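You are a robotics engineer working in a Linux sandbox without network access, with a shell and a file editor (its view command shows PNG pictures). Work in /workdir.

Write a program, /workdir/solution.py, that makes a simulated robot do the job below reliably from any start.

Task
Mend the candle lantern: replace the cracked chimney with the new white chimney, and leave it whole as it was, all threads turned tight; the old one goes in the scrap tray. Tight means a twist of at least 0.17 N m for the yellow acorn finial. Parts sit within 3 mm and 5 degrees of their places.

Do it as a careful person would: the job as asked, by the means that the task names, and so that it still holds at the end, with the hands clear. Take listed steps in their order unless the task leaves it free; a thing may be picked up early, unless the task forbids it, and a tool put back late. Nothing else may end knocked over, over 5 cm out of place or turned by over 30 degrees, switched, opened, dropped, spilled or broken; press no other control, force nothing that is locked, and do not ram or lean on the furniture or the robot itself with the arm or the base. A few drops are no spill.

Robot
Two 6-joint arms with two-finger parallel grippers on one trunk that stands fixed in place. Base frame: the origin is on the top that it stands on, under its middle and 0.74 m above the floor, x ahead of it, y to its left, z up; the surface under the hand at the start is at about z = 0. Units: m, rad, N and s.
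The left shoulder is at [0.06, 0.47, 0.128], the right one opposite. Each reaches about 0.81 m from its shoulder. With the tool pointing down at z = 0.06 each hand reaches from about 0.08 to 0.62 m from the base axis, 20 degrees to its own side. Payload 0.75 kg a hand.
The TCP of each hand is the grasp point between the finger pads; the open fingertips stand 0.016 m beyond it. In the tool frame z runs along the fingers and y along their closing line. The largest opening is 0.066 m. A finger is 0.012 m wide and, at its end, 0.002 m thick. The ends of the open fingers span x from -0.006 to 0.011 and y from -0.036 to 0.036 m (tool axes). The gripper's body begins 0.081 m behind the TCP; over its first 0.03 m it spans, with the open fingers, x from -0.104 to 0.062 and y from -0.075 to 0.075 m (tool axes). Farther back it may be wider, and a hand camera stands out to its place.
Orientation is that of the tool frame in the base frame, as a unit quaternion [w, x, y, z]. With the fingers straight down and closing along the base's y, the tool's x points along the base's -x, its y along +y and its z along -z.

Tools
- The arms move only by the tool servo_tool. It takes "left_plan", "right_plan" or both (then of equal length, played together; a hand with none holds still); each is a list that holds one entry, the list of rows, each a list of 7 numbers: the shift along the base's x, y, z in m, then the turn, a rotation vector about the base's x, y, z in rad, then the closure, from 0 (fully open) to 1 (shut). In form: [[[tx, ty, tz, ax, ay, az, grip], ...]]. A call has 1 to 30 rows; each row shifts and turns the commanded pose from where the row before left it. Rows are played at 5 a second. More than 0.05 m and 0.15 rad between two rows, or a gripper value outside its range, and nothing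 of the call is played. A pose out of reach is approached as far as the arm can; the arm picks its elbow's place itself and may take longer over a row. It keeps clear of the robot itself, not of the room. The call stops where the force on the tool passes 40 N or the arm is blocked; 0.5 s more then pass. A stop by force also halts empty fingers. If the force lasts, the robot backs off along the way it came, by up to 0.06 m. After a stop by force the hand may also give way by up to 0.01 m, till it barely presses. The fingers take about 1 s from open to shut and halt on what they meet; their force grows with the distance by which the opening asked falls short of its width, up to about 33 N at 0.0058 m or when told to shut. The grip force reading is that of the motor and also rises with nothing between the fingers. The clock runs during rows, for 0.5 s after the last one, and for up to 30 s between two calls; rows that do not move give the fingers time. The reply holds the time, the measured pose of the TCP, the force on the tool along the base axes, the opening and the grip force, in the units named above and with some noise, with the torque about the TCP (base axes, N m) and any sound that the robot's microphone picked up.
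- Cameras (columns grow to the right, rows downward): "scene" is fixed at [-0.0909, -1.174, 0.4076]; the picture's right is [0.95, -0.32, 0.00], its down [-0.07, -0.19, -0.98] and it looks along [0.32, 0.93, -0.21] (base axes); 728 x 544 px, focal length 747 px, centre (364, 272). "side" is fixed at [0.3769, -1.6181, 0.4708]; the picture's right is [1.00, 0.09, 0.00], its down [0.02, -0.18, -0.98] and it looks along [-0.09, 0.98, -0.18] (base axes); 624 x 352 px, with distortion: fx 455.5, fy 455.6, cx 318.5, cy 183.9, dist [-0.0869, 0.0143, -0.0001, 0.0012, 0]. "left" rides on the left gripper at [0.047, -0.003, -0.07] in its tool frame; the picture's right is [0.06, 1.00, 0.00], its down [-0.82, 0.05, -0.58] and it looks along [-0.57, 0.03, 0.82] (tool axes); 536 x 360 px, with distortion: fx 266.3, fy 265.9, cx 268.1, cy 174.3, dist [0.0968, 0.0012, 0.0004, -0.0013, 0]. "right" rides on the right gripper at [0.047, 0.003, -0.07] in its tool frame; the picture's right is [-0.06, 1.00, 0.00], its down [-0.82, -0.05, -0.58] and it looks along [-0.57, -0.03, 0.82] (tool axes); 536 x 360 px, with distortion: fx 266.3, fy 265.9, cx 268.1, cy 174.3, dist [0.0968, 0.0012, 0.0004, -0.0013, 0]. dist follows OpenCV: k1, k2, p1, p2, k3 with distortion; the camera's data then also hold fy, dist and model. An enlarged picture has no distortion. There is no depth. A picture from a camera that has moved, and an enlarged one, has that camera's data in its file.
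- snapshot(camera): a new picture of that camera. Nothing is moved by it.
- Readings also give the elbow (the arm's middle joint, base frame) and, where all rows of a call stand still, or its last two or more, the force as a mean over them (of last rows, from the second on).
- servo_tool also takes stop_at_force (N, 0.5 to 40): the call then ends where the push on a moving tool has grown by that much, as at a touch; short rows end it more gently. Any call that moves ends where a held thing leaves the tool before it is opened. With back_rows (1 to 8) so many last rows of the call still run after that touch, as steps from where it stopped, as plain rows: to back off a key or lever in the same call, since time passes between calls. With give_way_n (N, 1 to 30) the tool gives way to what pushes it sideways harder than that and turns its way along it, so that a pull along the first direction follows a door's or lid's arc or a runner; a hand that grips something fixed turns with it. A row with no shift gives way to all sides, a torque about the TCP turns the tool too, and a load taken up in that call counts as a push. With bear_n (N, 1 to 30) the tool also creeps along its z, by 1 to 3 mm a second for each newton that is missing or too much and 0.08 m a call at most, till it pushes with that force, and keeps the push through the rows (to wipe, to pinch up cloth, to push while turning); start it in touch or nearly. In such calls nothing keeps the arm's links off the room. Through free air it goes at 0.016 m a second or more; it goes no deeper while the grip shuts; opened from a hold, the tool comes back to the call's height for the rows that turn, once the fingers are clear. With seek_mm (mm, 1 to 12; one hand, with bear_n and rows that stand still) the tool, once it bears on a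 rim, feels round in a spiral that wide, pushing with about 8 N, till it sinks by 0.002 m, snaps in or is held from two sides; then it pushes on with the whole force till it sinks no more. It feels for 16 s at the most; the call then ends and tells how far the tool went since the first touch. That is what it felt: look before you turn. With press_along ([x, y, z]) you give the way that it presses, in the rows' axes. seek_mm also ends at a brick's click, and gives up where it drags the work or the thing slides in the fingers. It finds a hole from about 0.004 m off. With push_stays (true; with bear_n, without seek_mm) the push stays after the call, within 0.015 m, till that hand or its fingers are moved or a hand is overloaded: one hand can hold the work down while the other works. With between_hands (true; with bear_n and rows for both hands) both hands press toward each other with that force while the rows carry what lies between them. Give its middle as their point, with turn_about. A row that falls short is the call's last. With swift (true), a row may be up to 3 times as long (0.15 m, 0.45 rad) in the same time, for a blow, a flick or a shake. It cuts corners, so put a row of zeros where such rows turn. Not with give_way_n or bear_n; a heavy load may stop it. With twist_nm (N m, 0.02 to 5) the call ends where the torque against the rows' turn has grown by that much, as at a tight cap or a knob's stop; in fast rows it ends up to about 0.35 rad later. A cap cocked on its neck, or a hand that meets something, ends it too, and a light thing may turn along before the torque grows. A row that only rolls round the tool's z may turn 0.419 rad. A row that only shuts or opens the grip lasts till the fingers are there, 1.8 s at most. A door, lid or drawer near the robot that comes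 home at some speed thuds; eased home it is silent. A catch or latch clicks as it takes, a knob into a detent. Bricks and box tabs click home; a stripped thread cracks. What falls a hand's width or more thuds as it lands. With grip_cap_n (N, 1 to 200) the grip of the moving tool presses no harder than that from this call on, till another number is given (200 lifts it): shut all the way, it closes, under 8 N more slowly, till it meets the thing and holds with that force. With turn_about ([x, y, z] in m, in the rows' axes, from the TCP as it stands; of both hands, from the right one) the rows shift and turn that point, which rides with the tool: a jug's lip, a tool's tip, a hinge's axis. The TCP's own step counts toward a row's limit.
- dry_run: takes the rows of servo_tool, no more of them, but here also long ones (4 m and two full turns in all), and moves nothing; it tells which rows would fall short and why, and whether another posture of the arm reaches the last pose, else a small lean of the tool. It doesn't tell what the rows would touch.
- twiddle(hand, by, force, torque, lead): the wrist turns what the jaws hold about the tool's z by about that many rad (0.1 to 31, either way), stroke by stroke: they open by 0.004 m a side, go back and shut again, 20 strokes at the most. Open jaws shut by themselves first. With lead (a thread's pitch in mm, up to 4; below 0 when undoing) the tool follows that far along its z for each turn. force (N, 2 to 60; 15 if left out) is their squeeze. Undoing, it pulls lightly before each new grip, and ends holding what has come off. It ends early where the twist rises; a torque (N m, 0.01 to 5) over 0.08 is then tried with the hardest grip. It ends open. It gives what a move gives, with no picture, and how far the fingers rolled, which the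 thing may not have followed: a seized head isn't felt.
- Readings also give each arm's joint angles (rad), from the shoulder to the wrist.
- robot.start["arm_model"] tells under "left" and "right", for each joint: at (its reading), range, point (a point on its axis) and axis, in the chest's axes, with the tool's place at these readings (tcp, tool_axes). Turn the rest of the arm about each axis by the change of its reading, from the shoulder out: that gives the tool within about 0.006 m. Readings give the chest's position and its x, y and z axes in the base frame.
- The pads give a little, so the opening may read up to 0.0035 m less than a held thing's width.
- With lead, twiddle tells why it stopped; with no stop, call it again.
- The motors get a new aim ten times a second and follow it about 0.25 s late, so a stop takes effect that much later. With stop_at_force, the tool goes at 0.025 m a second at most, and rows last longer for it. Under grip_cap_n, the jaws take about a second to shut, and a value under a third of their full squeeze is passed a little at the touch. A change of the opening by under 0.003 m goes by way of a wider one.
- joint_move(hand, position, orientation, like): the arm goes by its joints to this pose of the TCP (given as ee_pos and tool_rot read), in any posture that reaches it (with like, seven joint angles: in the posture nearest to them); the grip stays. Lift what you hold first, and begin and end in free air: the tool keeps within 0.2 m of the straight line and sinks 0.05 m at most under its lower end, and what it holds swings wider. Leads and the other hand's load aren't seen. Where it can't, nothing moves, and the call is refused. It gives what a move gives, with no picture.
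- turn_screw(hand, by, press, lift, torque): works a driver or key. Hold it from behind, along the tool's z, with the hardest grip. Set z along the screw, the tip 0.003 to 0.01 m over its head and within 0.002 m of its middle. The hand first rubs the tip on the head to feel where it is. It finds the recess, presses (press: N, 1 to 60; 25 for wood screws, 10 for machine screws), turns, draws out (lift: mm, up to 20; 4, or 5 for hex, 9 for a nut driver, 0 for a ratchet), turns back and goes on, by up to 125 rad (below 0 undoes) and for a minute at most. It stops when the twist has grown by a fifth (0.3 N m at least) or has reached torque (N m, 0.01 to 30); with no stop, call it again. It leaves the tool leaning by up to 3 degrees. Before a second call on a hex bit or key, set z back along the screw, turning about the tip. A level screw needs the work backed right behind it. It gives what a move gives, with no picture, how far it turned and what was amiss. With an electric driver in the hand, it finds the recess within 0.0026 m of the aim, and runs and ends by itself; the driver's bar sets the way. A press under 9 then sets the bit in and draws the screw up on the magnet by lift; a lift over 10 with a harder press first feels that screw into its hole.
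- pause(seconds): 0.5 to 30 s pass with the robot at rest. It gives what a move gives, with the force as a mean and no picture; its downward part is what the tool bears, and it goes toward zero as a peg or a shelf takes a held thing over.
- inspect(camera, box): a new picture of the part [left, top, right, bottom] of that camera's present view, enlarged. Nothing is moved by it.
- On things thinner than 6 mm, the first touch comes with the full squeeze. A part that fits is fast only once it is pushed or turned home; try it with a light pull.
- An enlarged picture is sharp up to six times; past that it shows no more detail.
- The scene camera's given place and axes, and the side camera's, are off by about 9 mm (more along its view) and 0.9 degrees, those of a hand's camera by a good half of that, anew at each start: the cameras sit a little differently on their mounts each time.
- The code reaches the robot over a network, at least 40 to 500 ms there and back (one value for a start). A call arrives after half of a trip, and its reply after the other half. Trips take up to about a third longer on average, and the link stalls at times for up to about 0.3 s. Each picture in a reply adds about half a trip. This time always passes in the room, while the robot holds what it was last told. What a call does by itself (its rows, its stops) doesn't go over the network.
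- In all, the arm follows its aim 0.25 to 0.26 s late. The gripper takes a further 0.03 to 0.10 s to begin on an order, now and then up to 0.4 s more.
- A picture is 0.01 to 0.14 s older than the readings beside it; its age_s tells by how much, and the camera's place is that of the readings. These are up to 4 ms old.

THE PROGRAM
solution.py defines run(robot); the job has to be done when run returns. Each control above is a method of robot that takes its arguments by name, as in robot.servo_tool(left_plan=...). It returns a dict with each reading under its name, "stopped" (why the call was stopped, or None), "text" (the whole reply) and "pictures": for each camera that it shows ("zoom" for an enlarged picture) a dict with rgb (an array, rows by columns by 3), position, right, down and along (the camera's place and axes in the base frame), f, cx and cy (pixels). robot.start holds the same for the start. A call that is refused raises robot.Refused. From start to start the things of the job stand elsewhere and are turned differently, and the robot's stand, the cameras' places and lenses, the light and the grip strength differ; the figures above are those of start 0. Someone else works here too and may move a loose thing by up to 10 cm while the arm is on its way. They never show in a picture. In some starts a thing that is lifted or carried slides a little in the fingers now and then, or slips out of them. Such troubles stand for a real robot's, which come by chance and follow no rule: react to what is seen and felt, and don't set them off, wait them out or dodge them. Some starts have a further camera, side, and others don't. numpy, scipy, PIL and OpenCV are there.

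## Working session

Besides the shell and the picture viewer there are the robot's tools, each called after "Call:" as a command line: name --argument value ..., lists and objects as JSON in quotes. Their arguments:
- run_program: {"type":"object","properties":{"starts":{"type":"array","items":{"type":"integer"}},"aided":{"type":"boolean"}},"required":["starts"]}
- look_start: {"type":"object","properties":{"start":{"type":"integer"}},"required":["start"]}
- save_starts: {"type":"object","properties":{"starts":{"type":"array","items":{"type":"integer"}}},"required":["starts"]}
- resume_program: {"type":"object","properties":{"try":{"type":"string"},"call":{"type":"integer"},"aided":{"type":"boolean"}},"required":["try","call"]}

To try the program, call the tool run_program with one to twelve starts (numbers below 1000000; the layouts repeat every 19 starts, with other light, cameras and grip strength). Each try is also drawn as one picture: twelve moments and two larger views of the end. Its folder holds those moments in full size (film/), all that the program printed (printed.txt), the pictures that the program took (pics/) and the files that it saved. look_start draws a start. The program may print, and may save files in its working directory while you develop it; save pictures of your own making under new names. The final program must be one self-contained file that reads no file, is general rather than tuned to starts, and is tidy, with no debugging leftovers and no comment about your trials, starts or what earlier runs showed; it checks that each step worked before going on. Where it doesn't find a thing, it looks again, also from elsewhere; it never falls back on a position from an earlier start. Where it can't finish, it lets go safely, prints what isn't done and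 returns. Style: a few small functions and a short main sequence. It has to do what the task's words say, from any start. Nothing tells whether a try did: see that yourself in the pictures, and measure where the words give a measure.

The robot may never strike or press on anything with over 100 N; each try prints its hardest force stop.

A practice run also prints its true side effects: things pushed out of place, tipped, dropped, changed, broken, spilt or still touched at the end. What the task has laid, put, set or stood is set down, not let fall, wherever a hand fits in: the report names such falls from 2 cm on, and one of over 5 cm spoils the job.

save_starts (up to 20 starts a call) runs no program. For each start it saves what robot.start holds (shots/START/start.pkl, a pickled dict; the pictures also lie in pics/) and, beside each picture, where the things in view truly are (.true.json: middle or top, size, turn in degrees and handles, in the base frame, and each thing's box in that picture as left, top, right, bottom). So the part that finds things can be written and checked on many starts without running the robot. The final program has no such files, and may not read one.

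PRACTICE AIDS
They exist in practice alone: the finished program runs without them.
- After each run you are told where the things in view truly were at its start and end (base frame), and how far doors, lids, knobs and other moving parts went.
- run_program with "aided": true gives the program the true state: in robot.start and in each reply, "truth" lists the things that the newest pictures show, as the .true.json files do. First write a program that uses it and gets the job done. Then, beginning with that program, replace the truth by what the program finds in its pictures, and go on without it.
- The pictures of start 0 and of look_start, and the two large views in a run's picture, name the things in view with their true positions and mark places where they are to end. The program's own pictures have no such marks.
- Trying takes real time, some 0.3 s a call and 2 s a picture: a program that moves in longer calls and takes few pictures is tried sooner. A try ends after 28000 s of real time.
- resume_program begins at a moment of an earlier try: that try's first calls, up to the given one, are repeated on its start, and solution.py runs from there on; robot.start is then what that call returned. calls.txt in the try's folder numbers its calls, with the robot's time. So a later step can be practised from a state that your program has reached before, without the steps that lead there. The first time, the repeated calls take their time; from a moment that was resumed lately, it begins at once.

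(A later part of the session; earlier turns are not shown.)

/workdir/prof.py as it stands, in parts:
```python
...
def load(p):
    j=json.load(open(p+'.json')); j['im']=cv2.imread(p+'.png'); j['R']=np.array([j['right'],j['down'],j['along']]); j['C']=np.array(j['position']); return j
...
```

```bash
cd /workdir && cat job.py
```

```text
# ---------------------------------------------------------------- the things

@dataclass(eq=False)
class Thing:
    name: str
    model: list
    probes: list
    radius: float
    height: float
    hold: float = 0.0           # height of the grasp point above its foot
    width: float = 0.0          # what the fingers close on
    opening: float = WIDEST     # how far they open round it
    cruise: float = 0.19        # height of its foot while it is carried
    round: bool = True
    seat: np.ndarray = None     # its place in the lantern
    fitted: list = None         # its shape as a part of the lantern
    match: float = 0.55         # share of its outline that a picture has to show
    mounted: bool = False
    pose: np.ndarray = None
    turned: float = 0.0         # how far a finial has been turned off
    screwed_down: float = None  # height at which a finial was seen while it was tight

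    @property
    def place(self):
        return self.pose[:3, 3]

    @property
    def yaw(self):
        return heading(self.pose[:, 0])

    def hull(self):
        return lathe([(self.radius * 1000 + 8, z) for z in (0, self.height * 1000)]), self.pose


class Bench:
    """The arms, the things on the table and the free room between them."""

    def __init__(self, robot):
        self.arms = [Arm(robot, 'left'), Arm(robot, 'right')]
        self.lantern = Thing('lantern', [], [], 0.082, 0.229, 0.226, 0.0055, 0.03, 0.012, False)
        self.roof = Thing('roof', ROOF + HOLES, ROOF_PROBES, 0.078, 0.079, 0.076, 0.0055, 0.03, 0.19, False,
                          ROOF_SEAT, ROOF)
        self.old, self.new = (Thing(name, CHIMNEY, CHIMNEY_PROBES, 0.028, 0.124, 0.111, 0.056,
                                    seat=CHIMNEY_SEAT, fitted=SLEEVE) for name in ('cracked chimney', 'white chimney'))
        self.finials = [Thing('finial', FINIAL, FINIAL_PROBES, 0.0125, 0.031, 0.022, 0.0245, 0.036, 0.245,
                              seat=post + ROOF_TOP, fitted=FINIAL) for post in POSTS]
        self.tray = Thing('scrap tray', TRAY, [], 0.1, 0.03, match=0.85)
        self.parts = [self.roof, self.old, self.new, *self.finials]
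        self.room, self.home, self.surveys = None, None, 0
        for part in [self.roof, self.old, *self.finials]:
            self.set_mounted(part, True)

    def set_mounted(self, part, mounted):
        part.mounted = mounted
        self.lantern.model = STAND + [solid for part in self.parts if part.mounted
                                      for solid in shifted(part.fitted, part.seat)]
        self.lantern.probes = [(colour, *np.add(pair, 1000 * ROOF_SEAT))
                               for colour, *pair in ROOF_PROBES] if self.roof.mounted else STAND_PROBES

    def seat(self, part):
        return level(self.lantern.pose) @ frame(part.seat)

    def standing(self, but=None):
        """The known things that stand on the table."""
        busy = [but, *(arm.load for arm in self.arms)]
        return [thing for thing in [self.lantern, self.tray, *self.parts]
                if thing.pose is not None and not thing.mounted and thing not in busy]

    def arm_for(self, *places):
        """The arm that best reaches all these places; the other one gets out of its way."""
        return self.alone(min(self.arms, key=lambda arm: max(arm.distance(place) for place in places)))

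    def alone(self, arm):
        for other in self.arms:
            if other is not arm:
                other.travel(resting(other))
        return arm


# ---------------------------------------------------------------- looking

STANDING = [0.01, 0.01, 0.003, 0.006, 0.006, 0.1]
VIEWS = ((0.06, 0), (0.14, 0.3), (0.14, -0.3), (-0.03, 0.15), (0.2, 0))


def stance(arm, degrees, radius, height, facing=None):
    """Tool pose at a bearing inward from straight ahead and a radius from the shoulder."""
    place = arm.shoulder * [1, 1, 0] + around(radius, arm.sense * degrees, height)
    return downward(place, arm.sense * np.radians(degrees if facing is None else facing))


def resting(arm):
    return stance(arm, 0, 0.25, 0.31)


def viewpoint(arm, place, back=0.06, swing=0.0, height=CRUISE):
    """Tool pose that faces a place from nearer the shoulder, swung aside round it."""
    radius = np.clip(arm.distance(place) - back, 0.24, 0.46)
    spot = arm.shoulder * [1, 1, 0] + radius * unit(arm.bearing(place) + arm.sense * swing) + [0, 0, height]
    facing = heading(place - spot) if norm((place - spot)[:2]) > 0.04 else arm.bearing(place)
    return downward(spot, facing)


def sweep(arm, turn):
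    pictures = []
    for degrees, facing in ((0, 100), (10, 10), (45, 45), (80, 80)):
        arm.travel(stance(arm, degrees + turn, 0.24 + abs(turn) / 300, 0.30, facing + turn))
        pictures.append(arm.look())
    return pictures


def whole_lantern(picture, lantern):
    """For each of its three ways round, the lantern's best pose in a picture and how well it matches."""
    def refit(guess):
        return fit(picture, lantern.model, guess, [0.02] * 3 + [0.06, 0.06, 0.2], 18)
    guesses = likely_poses(picture, WHOLE_PROBES, CELLS[::2, ::2].reshape(-1, 3), np.radians(np.arange(0, 120, 12)), 2)
    pose, quality = max(map(refit, guesses), key=lambda found: found[1], default=(None, 0))
    return [refit(pose @ upright([0, 0, 0], turn * 2 * np.pi / 3)) for turn in range(3)] if quality > 0.5 else []


def survey(bench):
    """Look over the table with both hands, calibrate them on the lantern and map the free room."""
    lantern, pictures, sightings = bench.lantern, [], []
    turn, bench.surveys = (0, 12, -12)[bench.surveys % 3], bench.surveys + 1
    for arm in bench.arms:
        arm.jump(resting(arm))
    for arm in bench.arms:
        wide = sweep(arm, turn)
        if arm.find_mount(wide) < 0.7:
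            raise Trouble(f'the {arm.name} camera does not show its fingers clearly')
        found = []
        for picture in wide:
            arm.place_camera(picture)
            found += whole_lantern(picture, lantern)
        if found:
            lantern.pose = max(found, key=lambda pair: pair[1])[0]
        if lantern.pose is None:
            raise Trouble('the lantern is not to be seen')
        pictures += [(arm, picture) for picture in wide]
        for back, swing, height in ((0.05, 0, 0.27), (0.11, 0.1, 0.29), (0.11, -0.35, 0.28)):
            arm.travel(viewpoint(arm, lantern.place, back, swing + turn / 150, height))
            picture = arm.look()
            pictures.append((arm, picture))
            found = whole_lantern(picture, lantern)
            if found:
                sightings.append((arm, picture, found))
        arm.travel(resting(arm))
    calibrate(bench, sightings)
    for arm, picture in pictures:
        arm.place_camera(picture)
    chart(bench, [picture for _, picture in pictures])
    bench.home = lantern.pose


def calibrate(bench, sightings):
    def nearest(found, yaw):
        return min(found, key=lambda pair: abs(wrap(heading(pair[0][:, 0]) - yaw)))
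    if any(sum(seen[0] is arm for seen in sightings) < 2 for arm in bench.arms):
        raise Trouble('the lantern was not seen well enough')
    yaw = max((heading(pose[:, 0]) for pose, _ in sightings[0][2]),
              key=lambda yaw: sum(nearest(found, yaw)[1] for _, _, found in sightings))
    relative = [(arm, picture.angles, inv(picture.pose) @ nearest(found, yaw)[0]) for arm, picture, found in sightings]
    bench.lantern.pose, miss = find_offsets(bench.arms, relative, upright(bench.lantern.place, yaw))
    if miss > 8:
        raise Trouble('the views of the lantern disagree')


def chart(bench, pictures):
    """Find the white chimney, the tray and the free room in the survey's pictures."""
    places = CELLS[away_from(bench.lantern.place) > 0.1][::2]
    found = [fit(picture, CHIMNEY, guess, [0.01, 0.01, 0.002, 0.004, 0.004, 0.1])
             for picture in pictures for guess in likely_poses(picture, CHIMNEY_PROBES, places, count=1)]
    pose, quality = max(found, key=lambda pair: pair[1], default=(None, 0))
    if quality < 0.6:
        raise Trouble('the white chimney is not to be seen')
    bench.new.pose = upright(pose[:3, 3] * [1, 1, 0])
    light, colour = top_view(pictures, [bench.lantern.hull(), bench.new.hull()])
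    bench.tray.pose = tray_pose(light, colour, True)
    if bench.tray.pose is None:
        raise Trouble('the scrap tray is not to be seen')
    for thing in (bench.lantern, bench.new):
        covered = away_from(thing.place) < thing.radius + 0.03
        light[covered] = colour[covered] = 0
    bench.room = free_room(light, colour)


def away_from(place):
    return norm((CELLS - place)[..., :2], axis=-1)


def guesses(bench, picture, thing, others):
    """Poses near a thing's last place at which the picture may show it."""
    near = away_from(thing.place) < 0.15
    if thing is bench.tray:
        pose = tray_pose(*top_view([picture], [other.hull() for other in others]), near)
        return [] if pose is None else [pose]
    for other in others:
        near &= away_from(other.place) > other.radius + thing.radius - 0.005
    turns = [0] if thing.round else np.radians([0, -20, 20, -40, 40])
    return [upright(guess[:3, 3], thing.yaw + turn)
            for guess in likely_poses(picture, thing.probes, CELLS[near]) for turn in turns]


def recognise(bench, picture, thing):
    """Find a thing in a picture: where it was, or else anywhere near. True if it is found."""
    others = [other for other in bench.standing(thing) if other is not bench.tray]
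    blockers = [(solid, other.pose) for other in others for solid in other.model]
    pose, quality = fit(picture, thing.model, level(thing.pose), STANDING, 12, blockers)
    if quality < thing.match:
        found = [fit(picture, thing.model, guess, STANDING, 12, blockers)
                 for guess in guesses(bench, picture, thing, others)]
        pose, quality = max(found, key=lambda pair: pair[1], default=(None, 0))
    if quality >= thing.match:
        thing.pose = pose
    return quality >= thing.match


def level(pose):
    return upright(pose[:3, 3], heading(pose[:, 0]))


def locate(bench, arm, thing):
    """Look for a thing from above its last place, then from other sides."""
    if not arm.load:
        arm.open_wide()
    for back, swing in VIEWS:
        view = viewpoint(arm, thing.place, back, swing)
        if arm.load and arm.load.radius > 0.02:
            spot = viewpoint(arm, thing.place, back / 2, -0.3 if swing <= 0 else 0.3)[:3, 3]
            view = downward(spot, arm.bearing(spot))
        arm.travel(level(view @ arm.grip) if arm.load else view)
        if recognise(bench, arm.look(), thing):
            return
    raise Trouble(f'the {thing.name} is not to be seen')


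def refine(arm, thing):
    """Measure a thing anew from close by."""
    pose, quality = fit(arm.look(), thing.model, level(thing.pose), [0.004, 0.004, 0.003, 0.005, 0.005, 0.05])
    if quality < thing.match:
        raise Trouble(f'the {thing.name} is not where it was')
    thing.pose = pose


def measure_grip(arm):
    """See how the load lies in the fingers. Gives how far it has slid down since it was last seen."""
    picture, thing, expected = arm.look(), arm.load, arm.held()
    arm.place_camera(picture)
    pivot = frame([0, 0, thing.hold])
    model, spread = shifted(thing.model, -pivot[:3, 3]), [0.003, 0.003, 0.01, 0.1, 0.1, 1e-4 if thing.round else 0.05]
    fits = [fit(picture, model, expected @ pivot, spread, 18, start=raised(expected @ pivot, -slide))
            for slide in (0, 0.006, 0.012)]
    pose, quality = max(fits, key=lambda pair: pair[1])
    if quality < 0.5:
        raise Trouble(f'the {thing.name} does not lie in the fingers as it should')
    arm.grip = inv(arm.tool()) @ pose @ inv(pivot)
    return expected[2, 3] - arm.held()[2, 3]


# ---------------------------------------------------------------- picking and placing

def grip_for(bench, arm, part):
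    """The tool's pose in a part's frame: across the ring or between the posts, leaning as reach needs."""
    seat = bench.seat(part) if part.seat is not None else part.pose
    away = arm.bearing(seat[:3, 3]) - heading(seat[:, 0])
    first, step, draw = ((away, 1, 0) if part.model is FINIAL else
                         (np.pi / 6, np.pi / 3, 0.06) if part.model is CHIMNEY else (0, np.pi, 0.03))
    yaw = first + step * np.round((away - first) / step)
    for lean in np.radians(np.arange(0, 21 if part.round else 37, 2)):
        hold = downward([0, 0, part.hold], yaw, lean) @ frame([-0.003 * (not part.round), 0, 0])
        if part.model is FINIAL or all(arm.reaches(pose @ hold) for pose in (raised(seat, draw), raised(part.pose, 0.02))):
            break
    return hold


def approach(arm, thing, hold):
    """Bring the open fingers down round a thing that was just seen."""
    above = thing.height - thing.hold + 0.024
    arm.travel(level(thing.pose) @ hold)
    arm.move(arm.eased(raised(level(thing.pose) @ hold, above)))
    refine(arm, thing)
    arm.set_opening(thing.opening)
    arm.settle(arm.eased(raised(level(thing.pose) @ hold, above)), 0.002)
    arm.settle(level(thing.pose) @ hold, 0.001)


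def close_on(arm, thing):
    if abs(arm.set_opening(0) - thing.width) > 0.004:
        arm.set_opening(thing.opening)
        raise Trouble(f'the fingers missed the {thing.name}')
    arm.load, arm.grip = thing, inv(arm.tool()) @ thing.pose


def pick(bench, arm, part):
    """Take a part from its seat or from the table, and lift it clear."""
    locate(bench, arm, bench.lantern if part.mounted else part)
    seat = bench.seat(part)
    if part.mounted:
        part.pose = seat
    elif part.round:
        part.pose = upright(part.place, heading(seat[:, 0]) + arm.bearing(part.place) - arm.bearing(seat[:3, 3]))
    approach(arm, part, grip_for(bench, arm, part))
    close_on(arm, part)
    arm.move(arm.eased(raised(arm.held(), 0.025)), 0.005)
    bench.set_mounted(part, False)
    arm.rise(part.cruise)
    return measure_grip(arm)


def fetch(bench, arm, part):
    """Pick a part that is to go into the lantern, for which it has to sit well in the fingers."""
    if pick(bench, arm, part) > 0.006:
        raise Trouble(f'the {part.name} has slid in the fingers')


def lower(arm, goal, start):
    """Lower the load on a pose till it rests. Gives how much higher than that pose it stands."""
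    arm.settle(arm.eased(raised(goal, start)))
    heights, supports = [arm.held()[2, 3] - goal[2, 3]], []
    while heights[-1] > -0.012:
        arm.move(arm.eased(raised(goal, heights[-1] - 0.004)))
        heights.append(arm.held()[2, 3] - goal[2, 3])
        supports.append(arm.support())
        if len(supports) > 1 and (supports[-1] > supports[0] + 6 or heights[-3] - heights[-1] < 0.001):
            return heights[-1]
    raise Trouble(f'the {arm.load.name} found nothing to stand on')


def release(arm):
    arm.let_go()
    arm.rise(CRUISE)


def set_down(arm, goal):
    arm.travel(goal)
    arm.move(arm.eased(raised(goal, 0.04)))
    measure_grip(arm)
    if lower(arm, goal, 0.008) > 0.007:
        raise Trouble(f'something is in the way of the {arm.load.name}')
    release(arm)


def free_place(bench, arm, part):
    """The best place on the table for a part and for the hand round it, and how good it is."""
    ahead = 0.33 if part.model is FINIAL else 0.48
    margins = [bench.room - max(part.radius + 0.015, 0.06), away_from(0) - 0.15, ahead - CELLS[..., 0],
               0.14 - abs(arm.distance(CELLS) - 0.39)]
    for other in bench.standing(part):
        beside = 0.115 if other.height > part.hold + 0.06 else max(part.radius + 0.015, 0.035)
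        margins.append(away_from(other.place) - other.radius - beside)
    if part.model is FINIAL and bench.roof.mounted:
        margins.append(away_from(free_place(bench, roof_arm(bench), bench.roof)[0]) - 0.11)
    merit = np.minimum(np.min(margins, 0), 0.015) - 0.02 * away_from(bench.lantern.place)
    return CELLS[np.unravel_index(merit.argmax(), merit.shape)], merit.max()


def roof_arm(bench):
    """The arm that reaches the lantern's ring and has room to lay the roof aside."""
    def merit(arm):
        return free_place(bench, arm, bench.roof)[1] - 0.25 * max(arm.distance(bench.lantern.place) - 0.49, 0)
    return max(bench.arms, key=merit)


def park(bench, arm):
    place, merit = free_place(bench, arm, arm.load)
    if merit < -0.03:
        raise Trouble(f'there is no room for the {arm.load.name}')
    askew = 0 if arm.load.round else heading(-arm.tool()[:, 0]) - arm.bearing(arm.tool()[:3, 3])
    set_down(arm, arm.turned(place, arm.bearing(place) + askew))


# ---------------------------------------------------------------- the lantern as a whole

def carry_lantern(bench, goal):
    """Lift the whole lantern by its ring, just clear of the table, and stand it at a pose nearby."""
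    lantern = bench.lantern
    arm = bench.arm_for(lantern.place, goal[:3, 3])
    locate(bench, arm, lantern)
    approach(arm, lantern, grip_for(bench, arm, lantern))
    close_on(arm, lantern)
    arm.settle(arm.eased(raised(level(lantern.pose), lantern.cruise)), 0.004)
    arm.move(arm.eased(raised(goal, lantern.cruise)), 0.008)
    lower(arm, goal, lantern.cruise)
    release(arm)
    locate(bench, arm, lantern)
    if norm((lantern.place - goal[:3, 3])[:2]) > 0.012:
        raise Trouble('the lantern did not come to its place')


def draw_near(bench):
    """If a finial is too far off for a hand to turn it from straight above, bring the lantern nearer."""
    def farthest(places):
        posts = apply(upright([0, 0, 0], bench.lantern.yaw), POSTS)
        return np.max([np.min([arm.distance(places + post) for arm in bench.arms], 0) for post in posts], 0)
    if farthest(bench.lantern.place) > 0.522:
        margin = np.min([bench.room - 0.095, away_from(bench.new.place) - 0.135, away_from(0) - 0.16], 0)
        cost = away_from(bench.lantern.place) + 3 * np.maximum(farthest(CELLS) - 0.508, 0) + 6 * np.maximum(-margin, 0)
        carry_lantern(bench, upright(CELLS[np.unravel_index(cost.argmin(), cost.shape)], bench.lantern.yaw))


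def put_back(bench):
    error = gap(bench.home, bench.lantern.pose)
    if norm(error[:2]) > 0.025 or abs(error[5]) > 0.25:
        carry_lantern(bench, bench.home)


# ---------------------------------------------------------------- threads

STROKE, PITCH = 5.8, 0.00125
THREAD, TURNS = 0.007, 6.2      # how far a finial rises and turns till it is free
TIGHT = 0.23                    # twist in N m to which it is turned home


def wind(arm, way):
    """Turn the wrist to where it has a whole stroke ahead: way 1 screws on, -1 off."""
    arm.roll(-way * STROKE / 2 - arm.sense * (arm.aim[5] + arm.offsets[5]))


def regrip(arm, finial, way):
    """Open, wind the wrist back, centre the fingers on the finial and close. Gives how far it is undone."""
    if arm.load:
        arm.let_go()
    wind(arm, way)
    refine(arm, finial)
    if finial.screwed_down is None:
        finial.screwed_down = finial.place[2]
    arm.settle(downward(finial.place + [0, 0, finial.hold], arm.bearing(finial.place) + way * STROKE / 2), 0.001)
    close_on(arm, finial)
    return finial.place[2] - finial.screwed_down


def bear_down(arm, depth):
    arm.move(raised(arm.tool(), -depth))


def go_to_finial(bench, finial):
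    arm = bench.arm_for(bench.seat(finial)[:3, 3])
    locate(bench, arm, bench.lantern)
    undone = 0 if finial.screwed_down is None else np.clip(finial.place[2] - finial.screwed_down, 0, THREAD)
    finial.pose = raised(bench.seat(finial), undone)
    approach(arm, finial, grip_for(bench, arm, finial))
    return arm


def lift_off(bench, arm, finial):
    """Raise the finial a little and see that the roof stays behind."""
    start, drift = arm.tool(), (finial.place - bench.seat(finial)[:3, 3]) * [1, 1, 0]
    arm.move(raised(start, 0.014), 0.004)
    shape = STAND + shifted(ROOF, ROOF_SEAT)
    pose, _ = fit(arm.look(), shape, frame(drift) @ bench.lantern.pose, [0.004, 0.004, 0.01, 0.03, 0.03, 0.15], 28)
    if arm.held()[2, 3] - apply(pose, finial.seat)[2] < THREAD + 0.004:
        arm.move(start, 0.004)
        raise Trouble('the finial is still on its thread')
    bench.lantern.pose = level(pose)
    bench.set_mounted(finial, False)


def unscrew(bench, finial):
    """Turn a finial off, bearing on it all the while, and stand it on the table."""
    if not finial.mounted:
        return
    arm = go_to_finial(bench, finial)
    for _ in range(12):
        undone = regrip(arm, finial, -1)
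        bear_down(arm, 0.001 if finial.turned else 0.004)
        arm.roll(-STROKE, PITCH)
        finial.turned += STROKE / (2 * np.pi)
        if finial.turned > TURNS and undone > THREAD - 1.5 * PITCH:
            lift_off(bench, arm, finial)
            return park(bench, arm)
    raise Trouble('the finial does not come off')


def start_thread(bench, finial):
    """Fetch a finial, stand it on its stud and give it a first turn."""
    arm = bench.arm_for(bench.seat(finial)[:3, 3], finial.place)
    fetch(bench, arm, finial)
    locate(bench, arm, bench.lantern)
    place = bench.seat(finial)[:3, 3]
    arm.travel(arm.turned(place, arm.bearing(place)))
    arm.move(arm.eased(raised(arm.turned(place, arm.bearing(place)), 0.022)))
    wind(arm, 1)
    measure_grip(arm)
    refine(arm, bench.lantern)
    goal = arm.turned(bench.seat(finial)[:3, 3], arm.bearing(place) + STROKE / 2)
    if abs(lower(arm, goal, 0.015) - THREAD) > 0.005:
        raise Trouble('the finial missed its stud')
    bench.set_mounted(finial, True)
    arm.roll(STROKE, 0, twist_nm=0.1)
    return arm


def screw_on(bench, finial):
    arm = go_to_finial(bench, finial) if finial.mounted else start_thread(bench, finial)
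    for _ in range(10):
        undone = regrip(arm, finial, 1)
        bear_down(arm, 0.001)
        if arm.roll(STROKE, -PITCH, 0.1 if undone < 2 * PITCH else 0.4, twist_nm=0.1):
            return tighten(arm, finial)
    raise Trouble('the finial does not take its thread')


def tighten(arm, finial):
    for depth in (0.005, 0.008, 0.011):
        if regrip(arm, finial, 1) > 0.002:
            raise Trouble('the finial is stuck above the roof')
        bear_down(arm, depth)
        if arm.roll(0.5, 0, 0.02, twist_nm=TIGHT):
            return release(arm)
    raise Trouble('the finial does not get tight')


# ---------------------------------------------------------------- roof and chimneys

def take_roof_off(bench):
    if bench.roof.mounted:
        arm = bench.alone(roof_arm(bench))
        pick(bench, arm, bench.roof)
        park(bench, arm)


def scrap_old_chimney(bench):
    old, tray = bench.old, bench.tray
    arm = bench.arm_for(tray.place)
    locate(bench, arm, tray)
    pick(bench, arm, old)
    set_down(arm, arm.turned(tray.place + [0, 0, 0.004], arm.bearing(tray.place)))
    locate(bench, arm, old)
    locate(bench, arm, tray)
    if (abs(apply(inv(tray.pose), old.place)[:2]) > [0.04, 0.06]).any():
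        raise Trouble('the cracked chimney is not in the tray')


def seat_new_chimney(bench):
    new = bench.new
    arm = bench.arm_for(bench.lantern.place, new.place)
    fetch(bench, arm, new)
    locate(bench, arm, bench.lantern)
    arm.travel(bench.seat(new))
    refine(arm, bench.lantern)
    for height in (0.155, 0.08, 0.025):
        arm.settle(arm.eased(raised(bench.seat(new), height)), 0.002)
    measure_grip(arm)
    refine(arm, bench.lantern)
    if lower(arm, bench.seat(new), 0.015) > 0.005:
        raise Trouble('the white chimney does not go into its seat')
    bench.set_mounted(new, True)
    release(arm)


def put_roof_on(bench):
    roof, lantern = bench.roof, bench.lantern
    arm = bench.arm_for(lantern.place, roof.place)
    locate(bench, arm, lantern)
    above = raised(bench.seat(roof), 0.025) @ grip_for(bench, arm, roof)
    arm.travel(above)
    arm.move(arm.eased(above))
    refine(arm, lantern)
    goal = bench.seat(roof)
    fetch(bench, arm, roof)
    locate(bench, arm, lantern)
    if norm((lantern.place - goal[:3, 3])[:2]) > 0.01:
        raise Trouble('the lantern has moved')
    arm.travel(goal)
    measure_grip(arm)
    for miss in [0, *(0.002 * unit(angle) for angle in np.arange(6) * np.pi / 3)]:
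        if lower(arm, frame(np.zeros(3) + miss) @ goal, 0.026) < 0.004:
            bench.set_mounted(roof, True)
            return release(arm)
    raise Trouble('the roof does not go over its studs')


# ---------------------------------------------------------------- the job

def clear_hands(bench):
    """Stand what the hands hold on the table, or leave it on the lantern, and lift them."""
    for arm in bench.arms:
        if arm.load and not arm.load.mounted and arm.load is not bench.lantern:
            arm.rise(arm.load.cruise)
            park(bench, arm)
        elif arm.load:
            arm.let_go()
        arm.rise(CRUISE)


def persist(bench, step, *parts):
    """Do a step; where it goes wrong, clear the hands and do it again."""
    for tries_left in range(4, -1, -1):
        try:
            return step(bench, *parts)
        except Trouble as trouble:
            print(f'{step.__name__}: {trouble}')
            clear_hands(bench)
            if not tries_left:
                raise
```

```bash
cd /workdir && cat dev.py exp.py exp_main.py off.py lg.sh mk.sh; ls runs | tail -8
```

```text
# ---- dev helpers
import pickle, time, sys, os, traceback
np.set_printoptions(precision=4,suppress=True,linewidth=200)
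LOG=open('log.txt','w')
def say(*a): print(*a,file=LOG,flush=True)
class Rec:
    def __init__(s,robot): s.r=robot; s.start=robot.start; s.Refused=robot.Refused; s.truth=robot.start.get('truth'); s.n=0; s.np=0; s.t=0
    def __getattr__(s,name):
        def f(**k):
            t=time.time(); r=getattr(s.r,name)(**k); s.n+=1; s.t=r.get('clock',s.t)
            if r.get('pictures'): s.truth=r.get('truth')
            if name not in('snapshot','inspect','dry_run'):
                h=k.get('hand') or ('left' if 'left_plan' in k else 'right')
                extra={a:b for a,b in k.items() if not a.endswith('_plan') and a not in('hand','position','orientation','like')}
                say(f'        [{s.n}] {name[:5]} {h[0]} t={r["clock"]}',extra or '','p',r[h+'_ee_pos'],'q',r[h+'_joint angles'][3:4]+r[h+'_joint angles'][5:],'F',r[h+'_contact_force'],'Tz',r[h+'_wrist_torque'][2],'w',r[h+'_grip_width'],r[h+'_grip_force'],('STOP '+r['stopped']) if r['stopped'] else '',r.get('sound') or '')
            return r
        return f
def show(pose):
    return 'p%s tilt%s yaw%.1f'%((pose[:3,3]*1e3).round(1),np.degrees(pose[:2,2]).round(1),np.degrees(heading(pose[:,0])))
def brief(x):
    if isinstance(x,(Thing,Arm)): return x.name
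    if isinstance(x,np.ndarray) and x.shape==(4,4): return show(x)
    if isinstance(x,np.ndarray) and x.size<7: return str((x*1e3).round(1))
    if isinstance(x,(float,np.floating)): return '%.4f'%x
    if isinstance(x,(int,bool,np.bool_,str)): return str(x)
    if isinstance(x,tuple): return '('+', '.join(map(brief,x))+')'
    return ''
G={'depth':0,'robot':None}
NAMES={'lantern':'black candle lantern','roof':'round lantern roof','finial':'yellow acorn finial'}
def truth_of(thing):
    T=[t for t in (G['robot'].truth or []) if t['name']==NAMES.get(thing.name,thing.name) and 'centre' in t]
    if not T or thing.pose is None: return ''
    t=min(T,key=lambda t:norm(np.array(t['centre'][:2])-thing.place[:2]))
    return 'TRUE %s z%s tilt%s yaw%s'%(t['centre'][:2],t['foot_top_z'][0],t['tilt'],t['yaw'])
def traced(f,name):
    def g(*a,**k):
        pad='  '*G['depth']; say(pad+'>',name,*map(brief,a),'t=%s n=%d'%(G['robot'].t,G['robot'].n)); G['depth']+=1
        try: r=f(*a,**k)
        except Trouble as e: say(pad+'!',name,'TROUBLE',e); raise
        finally: G['depth']-=1
        extra=[show(x.pose)+' '+truth_of(x) for x in a if isinstance(x,Thing) and x.pose is not None and name in('recognise','refine','recognise_tray')]
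        if name=='measure_grip': extra=['held',show(a[0].held()),'intool',show(frame(turn=[0,np.pi,0])@a[0].grip)]; a[0].load.pose=a[0].held(); extra.append(truth_of(a[0].load))
        if r is not None or extra: say(pad+'<',name,brief(r),*extra)
        return r
    g.__name__=name
    return g
_fit=fit
def fit(*a,**k):
    r=_fit(*a,**k); say('        fit q=%.2f'%r[1],show(r[0]),'pic',getattr(a[0],'n','')); return r
_look=Arm.look
def look(self,*a,**k):
    p=_look(self,*a,**k); p.n=G['robot'].n
    os.makedirs('looks',exist_ok=True)
    pickle.dump(dict(rgb=p.rgb.astype(np.uint8),focal=p.focal,centre=p.centre,dist=p.dist,pose=p.pose,tool=self.tool(),opening=p.opening,arm=self.name,load=self.load and self.load.name,grip=self.grip,truth=G['robot'].truth,angles=p.angles),open(f'looks/{p.n:04d}.pkl','wb'))
    return p
Arm.look=look
for _n in 'recognise_tray carry_lantern draw_near put_back go_to_finial lift_off start_thread take_roof_off scrap_old_chimney seat_new_chimney put_roof_on clear_hands survey calibrate chart recognise locate refine measure_grip approach close_on pick lower set_down park regrip unscrew find_offsets tray_pose grip_for screw_on tighten mount seat_roof seat_chimney scrap shift_lantern locate_tray check_whole stand_up'.split():
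    if _n in globals(): globals()[_n]=traced(globals()[_n],_n)
_play=Arm.play
def play(self,path,**k):
    try: return _play(self,path,**k)
    finally:
        with open('plays.txt','a') as f: print(G['robot'].n,int(self.name=='left'),int(bool(self.load)),*np.r_[self.aim,self.angles(),self.droop,self.chain(self.angles())[1].T@np.r_[self.reading('contact_force'),self.reading('wrist_torque')]].round(5),file=f)
        if G.get('trail'):
            tau=self.chain(self.angles())[1].T@np.r_[self.reading('contact_force'),self.reading('wrist_torque')]
            say('           trail',((self.aim-self.angles())*1e3).round(1),'slack',(self.droop*1e3).round(0),'tau',tau.round(2))
Arm.play=play
_move=Arm.move
def move(self,goal,*a,**k):
    q0=self.angles(); w=self.posture(goal)-self.offsets-q0; sl=self.droop.copy(); aim=self.aim.copy()
    _move(self,goal,*a,**k)
    with open('moves.txt','a') as f: print(G['robot'].n,int(self.name=='left'),int(bool(self.load)),int(G.get('settling',0)),*np.r_[q0,w,sl,self.angles()-q0,self.aim-aim].round(5),file=f)
Arm.move=move
_settle=Arm.settle
def settle(self,goal,*a,**k):
    n=G['robot'].n; G['settling']=1; r=_settle(self,goal,*a,**k); G['settling']=0; say('      settle',r,G['robot'].n-n,(gap(goal,self.tool())*1e3).round(1)); return r
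Arm.settle=settle
_support=Arm.support
def support(self):
    r=_support(self); say('          support %.1f z %.1f'%(r,self.held()[2,3]*1e3)); return r
Arm.support=support
def checkpoint(robot,name,obj):
    import types; m=types.ModuleType(__name__); m.__dict__.update(globals()); sys.modules[__name__]=m
    class P(pickle.Pickler):
        def persistent_id(s,o):
            if o is robot: return 'robot'
            for k in('SLEEVE','STAND_PROBES','TRAY','FINIAL','ROOF','CHIMNEY','STAND','FINIAL_PROBES','ROOF_PROBES','CHIMNEY_PROBES','WHOLE_PROBES'):
                if o is globals()[k]: return k
    with open(f'ck_{name}.pkl','wb') as f: P(f).dump((robot.n,obj))
    say('CHECKPOINT',name,robot.n)
def restore(robot,path):
    class U(pickle.Unpickler):
        def persistent_load(s,o): return robot if o=='robot' else globals()[o]
        def find_class(s,m,n): return globals()[n] if n in globals() and not m.startswith(('numpy','scipy')) else super().find_class(m,n)
    robot.n,obj=U(open(path,'rb')).load()
    for a in obj.arms:
        if not hasattr(a,'droop'): a.droop=a.aim-a.angles()-a.slack
    return obj
def run(robot):
    robot=G['robot']=Rec(robot)
    b=restore(robot,'/workdir/runs/024_start8/ck_0.pkl'); rng=np.random.default_rng(0)
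    print(sorted(robot.snapshot(camera='left')))
    for arm,places in zip(b.arms,([[.26,.118,.25],[.36,.05,.25],[.1,.18,.08]],[[.26,.0,.25],[.1,-.2,.08]])):
      for place in places:
        place=np.array(place); g=downward(place,arm.bearing(place))
        arm.travel(g); arm.move(g); out=[]; first=[]
        for k in range(8):
            g=downward(place+rng.normal(0,.004,3),arm.bearing(place)); n=robot.n
            arm.move(g); first.append(gap(g,arm.tool())[:3]*1e3)
            arm.settle(g); out.append(robot.n-n)
        t=arm.tool(); arm.relax(); d0=gap(arm.tool(),t)[:3]*1e3; wind(arm,1); wind(arm,-1)
        print(arm.name,place,out,'first rms',np.sqrt(np.mean(np.square(first),0)).round(1),'relax',d0.round(1),'drift',(gap(arm.tool(),t)[:3]*1e3).round(1),(arm.droop*1e3).round(0))
      arm.travel(resting(arm))
def steps(b):
    return [(survey,),(draw_near,),*((unscrew,f) for f in b.finials),(take_roof_off,),(scrap_old_chimney,),(seat_new_chimney,),(put_roof_on,),*((screw_on,f) for f in b.finials),(put_back,)]
RESUME=None
def run(robot):
    robot=G['robot']=Rec(robot); first=0
    if RESUME: b=restore(robot,'/workdir/runs/%s/ck_%d.pkl'%RESUME); first=RESUME[1]+1
    else: b=Bench(robot)
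    try:
        for k,step in list(enumerate(steps(b)))[first:]:
            persist(b,*step); checkpoint(robot,str(k),b)
        for a in b.arms: a.travel(resting(a))
    except Exception: say(traceback.format_exc()); print(traceback.format_exc()[-300:])
import pickle,time,sys,glob,os
exec(open('/workdir/core.py').read()+open('/workdir/job.py').read())
from mont import mont
np.set_printoptions(precision=3,suppress=True,linewidth=200)
def show(pose): return 'p%s tilt%s yaw%.1f'%((pose[:3,3]*1e3).round(1),np.degrees(pose[:2,2]).round(1),np.degrees(heading(pose[:,0])))
def ck(run,name):
    class U(pickle.Unpickler):
        def persistent_load(s,o): return None if o=='robot' else globals()[o]
        def find_class(s,m,n): return globals()[n] if n in globals() and not m.startswith(('numpy','scipy')) else super().find_class(m,n)
    return U(open(f'/workdir/runs/{run}/ck_{name}.pkl','rb')).load()
def look(run,n,bench=None):
    d=pickle.load(open(f'/workdir/runs/{run}/looks/{n:04d}.pkl','rb')); p=Picture.__new__(Picture); p.__dict__.update(d); p.rgb=p.rgb.astype(np.float32); p.n=n
    p.blockers=[(s,d['tool']) for s in finger_shapes(d['opening'],.0015)]
    if bench: [a for a in bench.arms if a.name==p.arm][0].place_camera(p)
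    return p
def looks(run): return sorted(int(os.path.basename(f)[:4]) for f in glob.glob(f'/workdir/runs/{run}/looks/*.pkl'))
def bgr(p): return p.rgb[...,::-1].astype(np.uint8).copy()
def draw(p,model,pose,img=None,k=1,col=(0,255,0)):
    img=cv2.resize(bgr(p),None,fx=k,fy=k,interpolation=cv2.INTER_CUBIC) if img is None else img
    for s,pts,px,n in visible_outline(p,model,pose):
        for u in px: cv2.circle(img,tuple(np.round(((u+.5)*k-.5)*8).astype(int)),4,col,-1,cv2.LINE_AA,3)
    return img
# lg.sh RUN FROM TO : log lines between call numbers
python3 - "$@" <<'P'
import sys,re
run,a,b=sys.argv[1],int(sys.argv[2]),int(sys.argv[3]); quiet=len(sys.argv)>4; n=0
for l in open(f'/workdir/runs/{run}/log.txt'):
    m=re.match(r'\s*\[(\d+)\]',l)
    if m: n=int(m[1])
    if a<=n<=b:
        if quiet and (m or 'fit q' in l or 'grip_for' in l or 'support' in l): continue
        if re.match(r'\s*> (refine|recognise|grip_for|close_on|measure_grip)',l): continue
        l=re.sub(r' t=[\d.]+','',l.rstrip()); l=l.replace('servo ','').replace('the commanded pose is now the measured one','')
        l=re.sub(r' q \[[^\]]*, ([^\],]*)\]',r' r\1',l); l=re.sub(r'^\s+',lambda m:' '*(len(m[0])//2),l)
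        print(l[:210])
P
cd /workdir; cat core.py job.py dev.py exp.py > solution.py; python3 -m pyflakes solution.py 2>/dev/null | head; python3 -c "import ast;ast.parse(open('solution.py').read())"
023_start4
023_start8
024_start15
024_start3
024_start4
024_start8
025_start8
026_start8
```

```bash
cd /workdir && ls runs/026_start8 && cat runs/026_start8/printed.txt | cut -c1-400 | tail -20 && tail -8 runs/026_start8/log.txt | cut -c1-330; tail -5 runs/026_start8/plays.txt; tail -3 runs/026_start8/calls.txt | cut -c1-1500
```

```text
calls.txt
film
film.png
log.txt
moves.txt
pics
plays.txt
printed.txt
solution.py
Traceback (most recent call last):
  File "solution.py", line 1309, in run
    arm.move(g); first.append(gap(g,arm.tool())[:3]*1e3)
    ~~~~~~~~^^^
  File "solution.py", line 1271, in move
    _move(self,goal,*a,**k)
    ~~~~~^^^^^^^^^^^^^^^^^^
  File "solution.py", line 505, in move
    self.play(path + path[-1:] * (2 if count == 1 else 4))
    ~~~~~~~~~^^^^^^^^^^^^^^^^^^^^^^^^^^^^^^^^^^^^^^^^^^^^^
  File "solution.py", line 1261, in play
    try: return _play(self,path,**k)
                ~~~~~^^^^^^^^^^^^^^^
  File "solution.py", line 447, in play
    raise Trouble(f'the {self.name} arm was stopped: {stopped}')
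<run_path>.Trouble: the left arm was stopped: stopped in row 13 (left hand): the force on the tool passed its limit at 47 N (the readings are from after the stop); the commanded pose is now the measured one
        [101] servo l t=218.4  p [0.3592, 0.0669, 0.2636] q [0.276, 2.129, -0.182] F [-4.4, 5.0, -2.2] Tz -0.01 w 0.0658 0.1  
        [102] servo l t=219.7  p [0.3601, 0.0656, 0.2615] q [0.258, 2.135, -0.173] F [-2.5, 4.4, -0.8] Tz 0.01 w 0.0658 0.0  
        [103] servo l t=222.6  p [0.3536, 0.0746, 0.238] q [0.665, 1.932, -0.168] F [9.9, -13.4, 6.4] Tz 0.01 w 0.0658 0.0  
        [104] servo l t=226.8  p [0.3122, 0.1526, 0.2318] q [1.339, 1.651, -0.204] F [6.4, -7.8, 3.1] Tz 0.0 w 0.0658 0.0  
        [105] servo l t=233.4  p [0.1516, 0.46, 0.1662] q [2.487, 1.588, -0.944] F [2.6, -0.6, 3.2] Tz 0.0 w 0.0658 0.0  
      settle False 6 [ 205.2 -407.9   85.5  -23.5   94.1   42.5]
        [106] servo l t=240.5  p [0.2005, 0.7787, 0.2843] q [1.569, 1.583, -2.367] F [-1.5, -6.1, -5.4] Tz 0.06 w 0.0658 0.0  
        [107] servo l t=243.7  p [0.2184, 0.8931, 0.3334] q [0.7, 1.955, -2.374] F [-1.3, 2.7, 7.9] Tz -0.05 w 0.0648 0.0 STOP stopped in row 13 (left hand): the force on the tool passed its limit at 47 N (the readings are from after the stop); the commanded pose is now the measured one 
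102 1 0 1.06844 7.48719 -12.42149 0.06543 8.29403 0.37422 0.93239 0.76224 0.25646 0.00013 2.13289 -0.173 0.13503 6.51432 -12.30446 0.05814 5.97963 0.52175 -0.3202 -0.51346 0.16982 -0.13423 0.7562 0.01024
103 1 0 1.0688 7.68781 -12.78898 0.07059 8.47254 0.3967 0.93403 0.58979 0.66461 -0.00499 1.93168 -0.168 0.13549 6.71494 -12.67195 0.0633 6.15814 0.54422 0.01206 -1.22579 -3.44355 -0.05572 -3.17477 0.01242
104 1 0 1.06598 8.06089 -13.56461 0.08087 8.85226 0.41418 0.90539 0.17158 1.33887 -0.0123 1.65056 -0.204 0.13431 7.08802 -13.44758 0.07358 6.53786 0.5617 -0.06292 -0.01853 -2.55722 0.01679 -1.81179 -0.00338
105 1 0 1.09662 8.85218 -15.01451 0.09847 9.51309 0.46765 0.18314 -1.0001 2.48657 -0.03471 1.58793 -0.944 0.16177 7.87931 -14.89748 0.09117 7.19869 0.61518 0.02902 -0.32977 -1.60029 0.02864 -0.71109 0.00672
107 1 0 -1.31695 0.37894 0.69939 0.25847 1.95429 -2.374 -1.31695 0.37894 0.69939 0.25847 1.95429 -2.374 0.91148 9.84229 -17.49508 0.13117 7.92216 1.40865 -0.92816 -3.49321 -2.76692 0.0618 -1.00542 -0.1348
105 233.4 s servo_tool
106 240.5 s servo_tool
107 243.7 s servo_tool
```

```bash
cd /workdir && python3 - <<'P'
import numpy as np
np.set_printoptions(precision=3,suppress=True,linewidth=220)
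a=np.loadtxt('runs/026_start8/plays.txt')
for r in a[24:50]: print(int(r[0]),'aim',r[3:9],'q',r[9:15],'droop',r[15:21])
import pickle
s=pickle.load(open('shots/8/start.pkl','rb')); print(s['arm_model']['left']['range'])
P
```

```text
63 aim [ 1.047  0.149  1.282  0.006  1.711 -0.14 ] q [ 1.049  0.156  1.297  0.005  1.707 -0.138] droop [-0.003 -0.019 -0.005  0.001 -0.    -0.004]
64 aim [ 1.027  0.119  1.305  0.006  1.717 -0.161] q [ 1.038  0.152  1.301  0.005  1.711 -0.148] droop [-0.003 -0.018 -0.007  0.001  0.003 -0.003]
65 aim [ 1.023  0.115  1.307  0.007  1.712 -0.165] q [ 1.031  0.15   1.302  0.005  1.712 -0.157] droop [-0.007 -0.021 -0.005  0.001  0.003 -0.008]
66 aim [ 1.027  0.113  1.31   0.007  1.711 -0.158] q [ 1.031  0.147  1.306  0.005  1.708 -0.157] droop [-0.006 -0.024 -0.002  0.001  0.002 -0.006]
67 aim [ 1.028  0.162  1.251  0.007  1.734 -0.156] q [ 1.033  0.172  1.264  0.005  1.724 -0.155] droop [-0.006 -0.024 -0.002  0.001  0.004 -0.005]
68 aim [ 1.027  0.151  1.259  0.006  1.73  -0.16 ] q [ 1.033  0.173  1.26   0.005  1.728 -0.155] droop [-0.006 -0.022 -0.005  0.002  0.006 -0.005]
69 aim [1.027 0.151 1.259 0.006 1.73  2.755] q [1.031 0.173 1.259 0.007 1.732 2.751] droop [-0.006 -0.022 -0.005  0.002  0.006 -0.005]
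70 aim [ 1.027  0.151  1.259  0.006  1.73  -3.045] q [ 1.031  0.173  1.26   0.007  1.728 -3.033] droop [-0.006 -0.022 -0.005  0.002  0.006 -0.005]
71 aim [ 1.025  0.168  1.197  0.009  1.781 -3.037] q [ 1.031  0.173  1.219  0.007  1.769 -3.035] droop [-0.006 -0.022 -0.005  0.002  0.006 -0.005]
73 aim [ 0.929  0.58   0.55   0.006  1.897 -0.146] q [ 0.936  0.598  0.552  0.003  1.895 -0.145] droop [-0.006 -0.018 -0.011  0.002  0.008 -0.003]
74 aim [ 0.933  0.803  0.175  0.011  2.166 -0.152] q [ 0.937  0.778  0.26   0.008  2.122 -0.148] droop [-0.005 -0.028  0.004  0.004 -0.001 -0.004]
75 aim [ 0.925  0.966 -0.136  0.005  2.319 -0.158] q [ 0.929  0.677  0.528  0.007  1.978 -0.157] droop [-0.004  0.015 -0.079  0.001  0.042 -0.003]
76 aim [ 0.931  1.229 -0.716  0.003  2.615 -0.147] q [ 0.933  0.37   1.097 -0.     1.694 -0.147] droop [-0.002  0.279 -0.659 -0.     0.338  0.002]
77 aim [ 0.925  1.8   -1.865  0.013  3.194 -0.158] q [ 0.926 -0.197  2.25   0.001  1.094 -0.166] droop [-0.004  0.849 -1.807  0.005  0.918 -0.003]
79 aim [ 0.934  2.937 -4.166  0.017  4.375 -0.139] q [ 0.948 -0.448  2.781 -0.009  0.793 -0.126] droop [ 0.001  1.987 -4.108  0.01   2.098  0.011]
81 aim [ 0.914  4.326 -6.999  0.031  5.856 -0.171] q [ 0.948 -0.449  2.782 -0.009  0.791 -0.126] droop [-0.015  3.375 -6.941  0.024  3.579 -0.016]
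83 aim [ 0.897  5.715 -9.833  0.046  7.339 -0.197] q [ 0.925  0.715  0.277  0.031  2.168 -0.152] droop [-0.032  4.764 -9.775  0.038  5.062 -0.042]
84 aim [  0.907   5.941 -10.161   0.016   7.445  -0.195] q [ 0.923  0.716  0.284  0.031  2.169 -0.154] droop [ -0.026   4.99  -10.104   0.013   5.168  -0.042]
85 aim [  0.929   5.996 -10.169  -0.01    7.386  -0.175] q [ 0.928  0.774  0.216  0.007  2.167 -0.175] droop [ -0.018   5.215 -10.439  -0.013   5.272  -0.04 ]
86 aim [  0.94    5.974 -10.121  -0.01    7.355  -0.153] q [ 0.928  0.774  0.215  0.005  2.17  -0.175] droop [ -0.007   5.213 -10.403  -0.014   5.242  -0.018]
87 aim [  0.95    5.972 -10.084  -0.007   7.323  -0.131] q [ 0.93   0.774  0.213  0.     2.169 -0.18 ] droop [  0.003   5.211 -10.367  -0.013   5.21    0.004]
88 aim [  0.959   5.97  -10.047  -0.003   7.291  -0.106] q [ 0.931  0.775  0.21  -0.002  2.171 -0.182] droop [  0.012   5.209 -10.329  -0.01    5.178   0.029]
89 aim [  0.967   5.967 -10.007   0.001   7.258  -0.08 ] q [ 0.931  0.775  0.21  -0.002  2.171 -0.182] droop [  0.02    5.206 -10.289  -0.006   5.145   0.055]
90 aim [ 0.976  5.964 -9.967  0.006  7.225 -0.054] q [ 0.931  0.774  0.213 -0.002  2.172 -0.183] droop [  0.029   5.203 -10.25   -0.002   5.112   0.081]
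91 aim [ 0.985  5.963 -9.929  0.01   7.192 -0.027] q [ 0.931  0.772  0.212 -0.002  2.171 -0.188] droop [  0.038   5.202 -10.211   0.003   5.079   0.108]
92 aim [  0.993   6.065 -10.068   0.014   7.247   0.002] q [ 0.931  0.775  0.206 -0.002  2.174 -0.188] droop [  0.046   5.201 -10.173   0.007   5.046   0.138]
[[-3.05433, 3.05433], [-1.81514, 1.22173], [0.0, 0.0], [0.03491, 3.10669], [-3.05433, 3.05433], [-1.8326, 2.19911], [-3.05433, 3.05433]]
```

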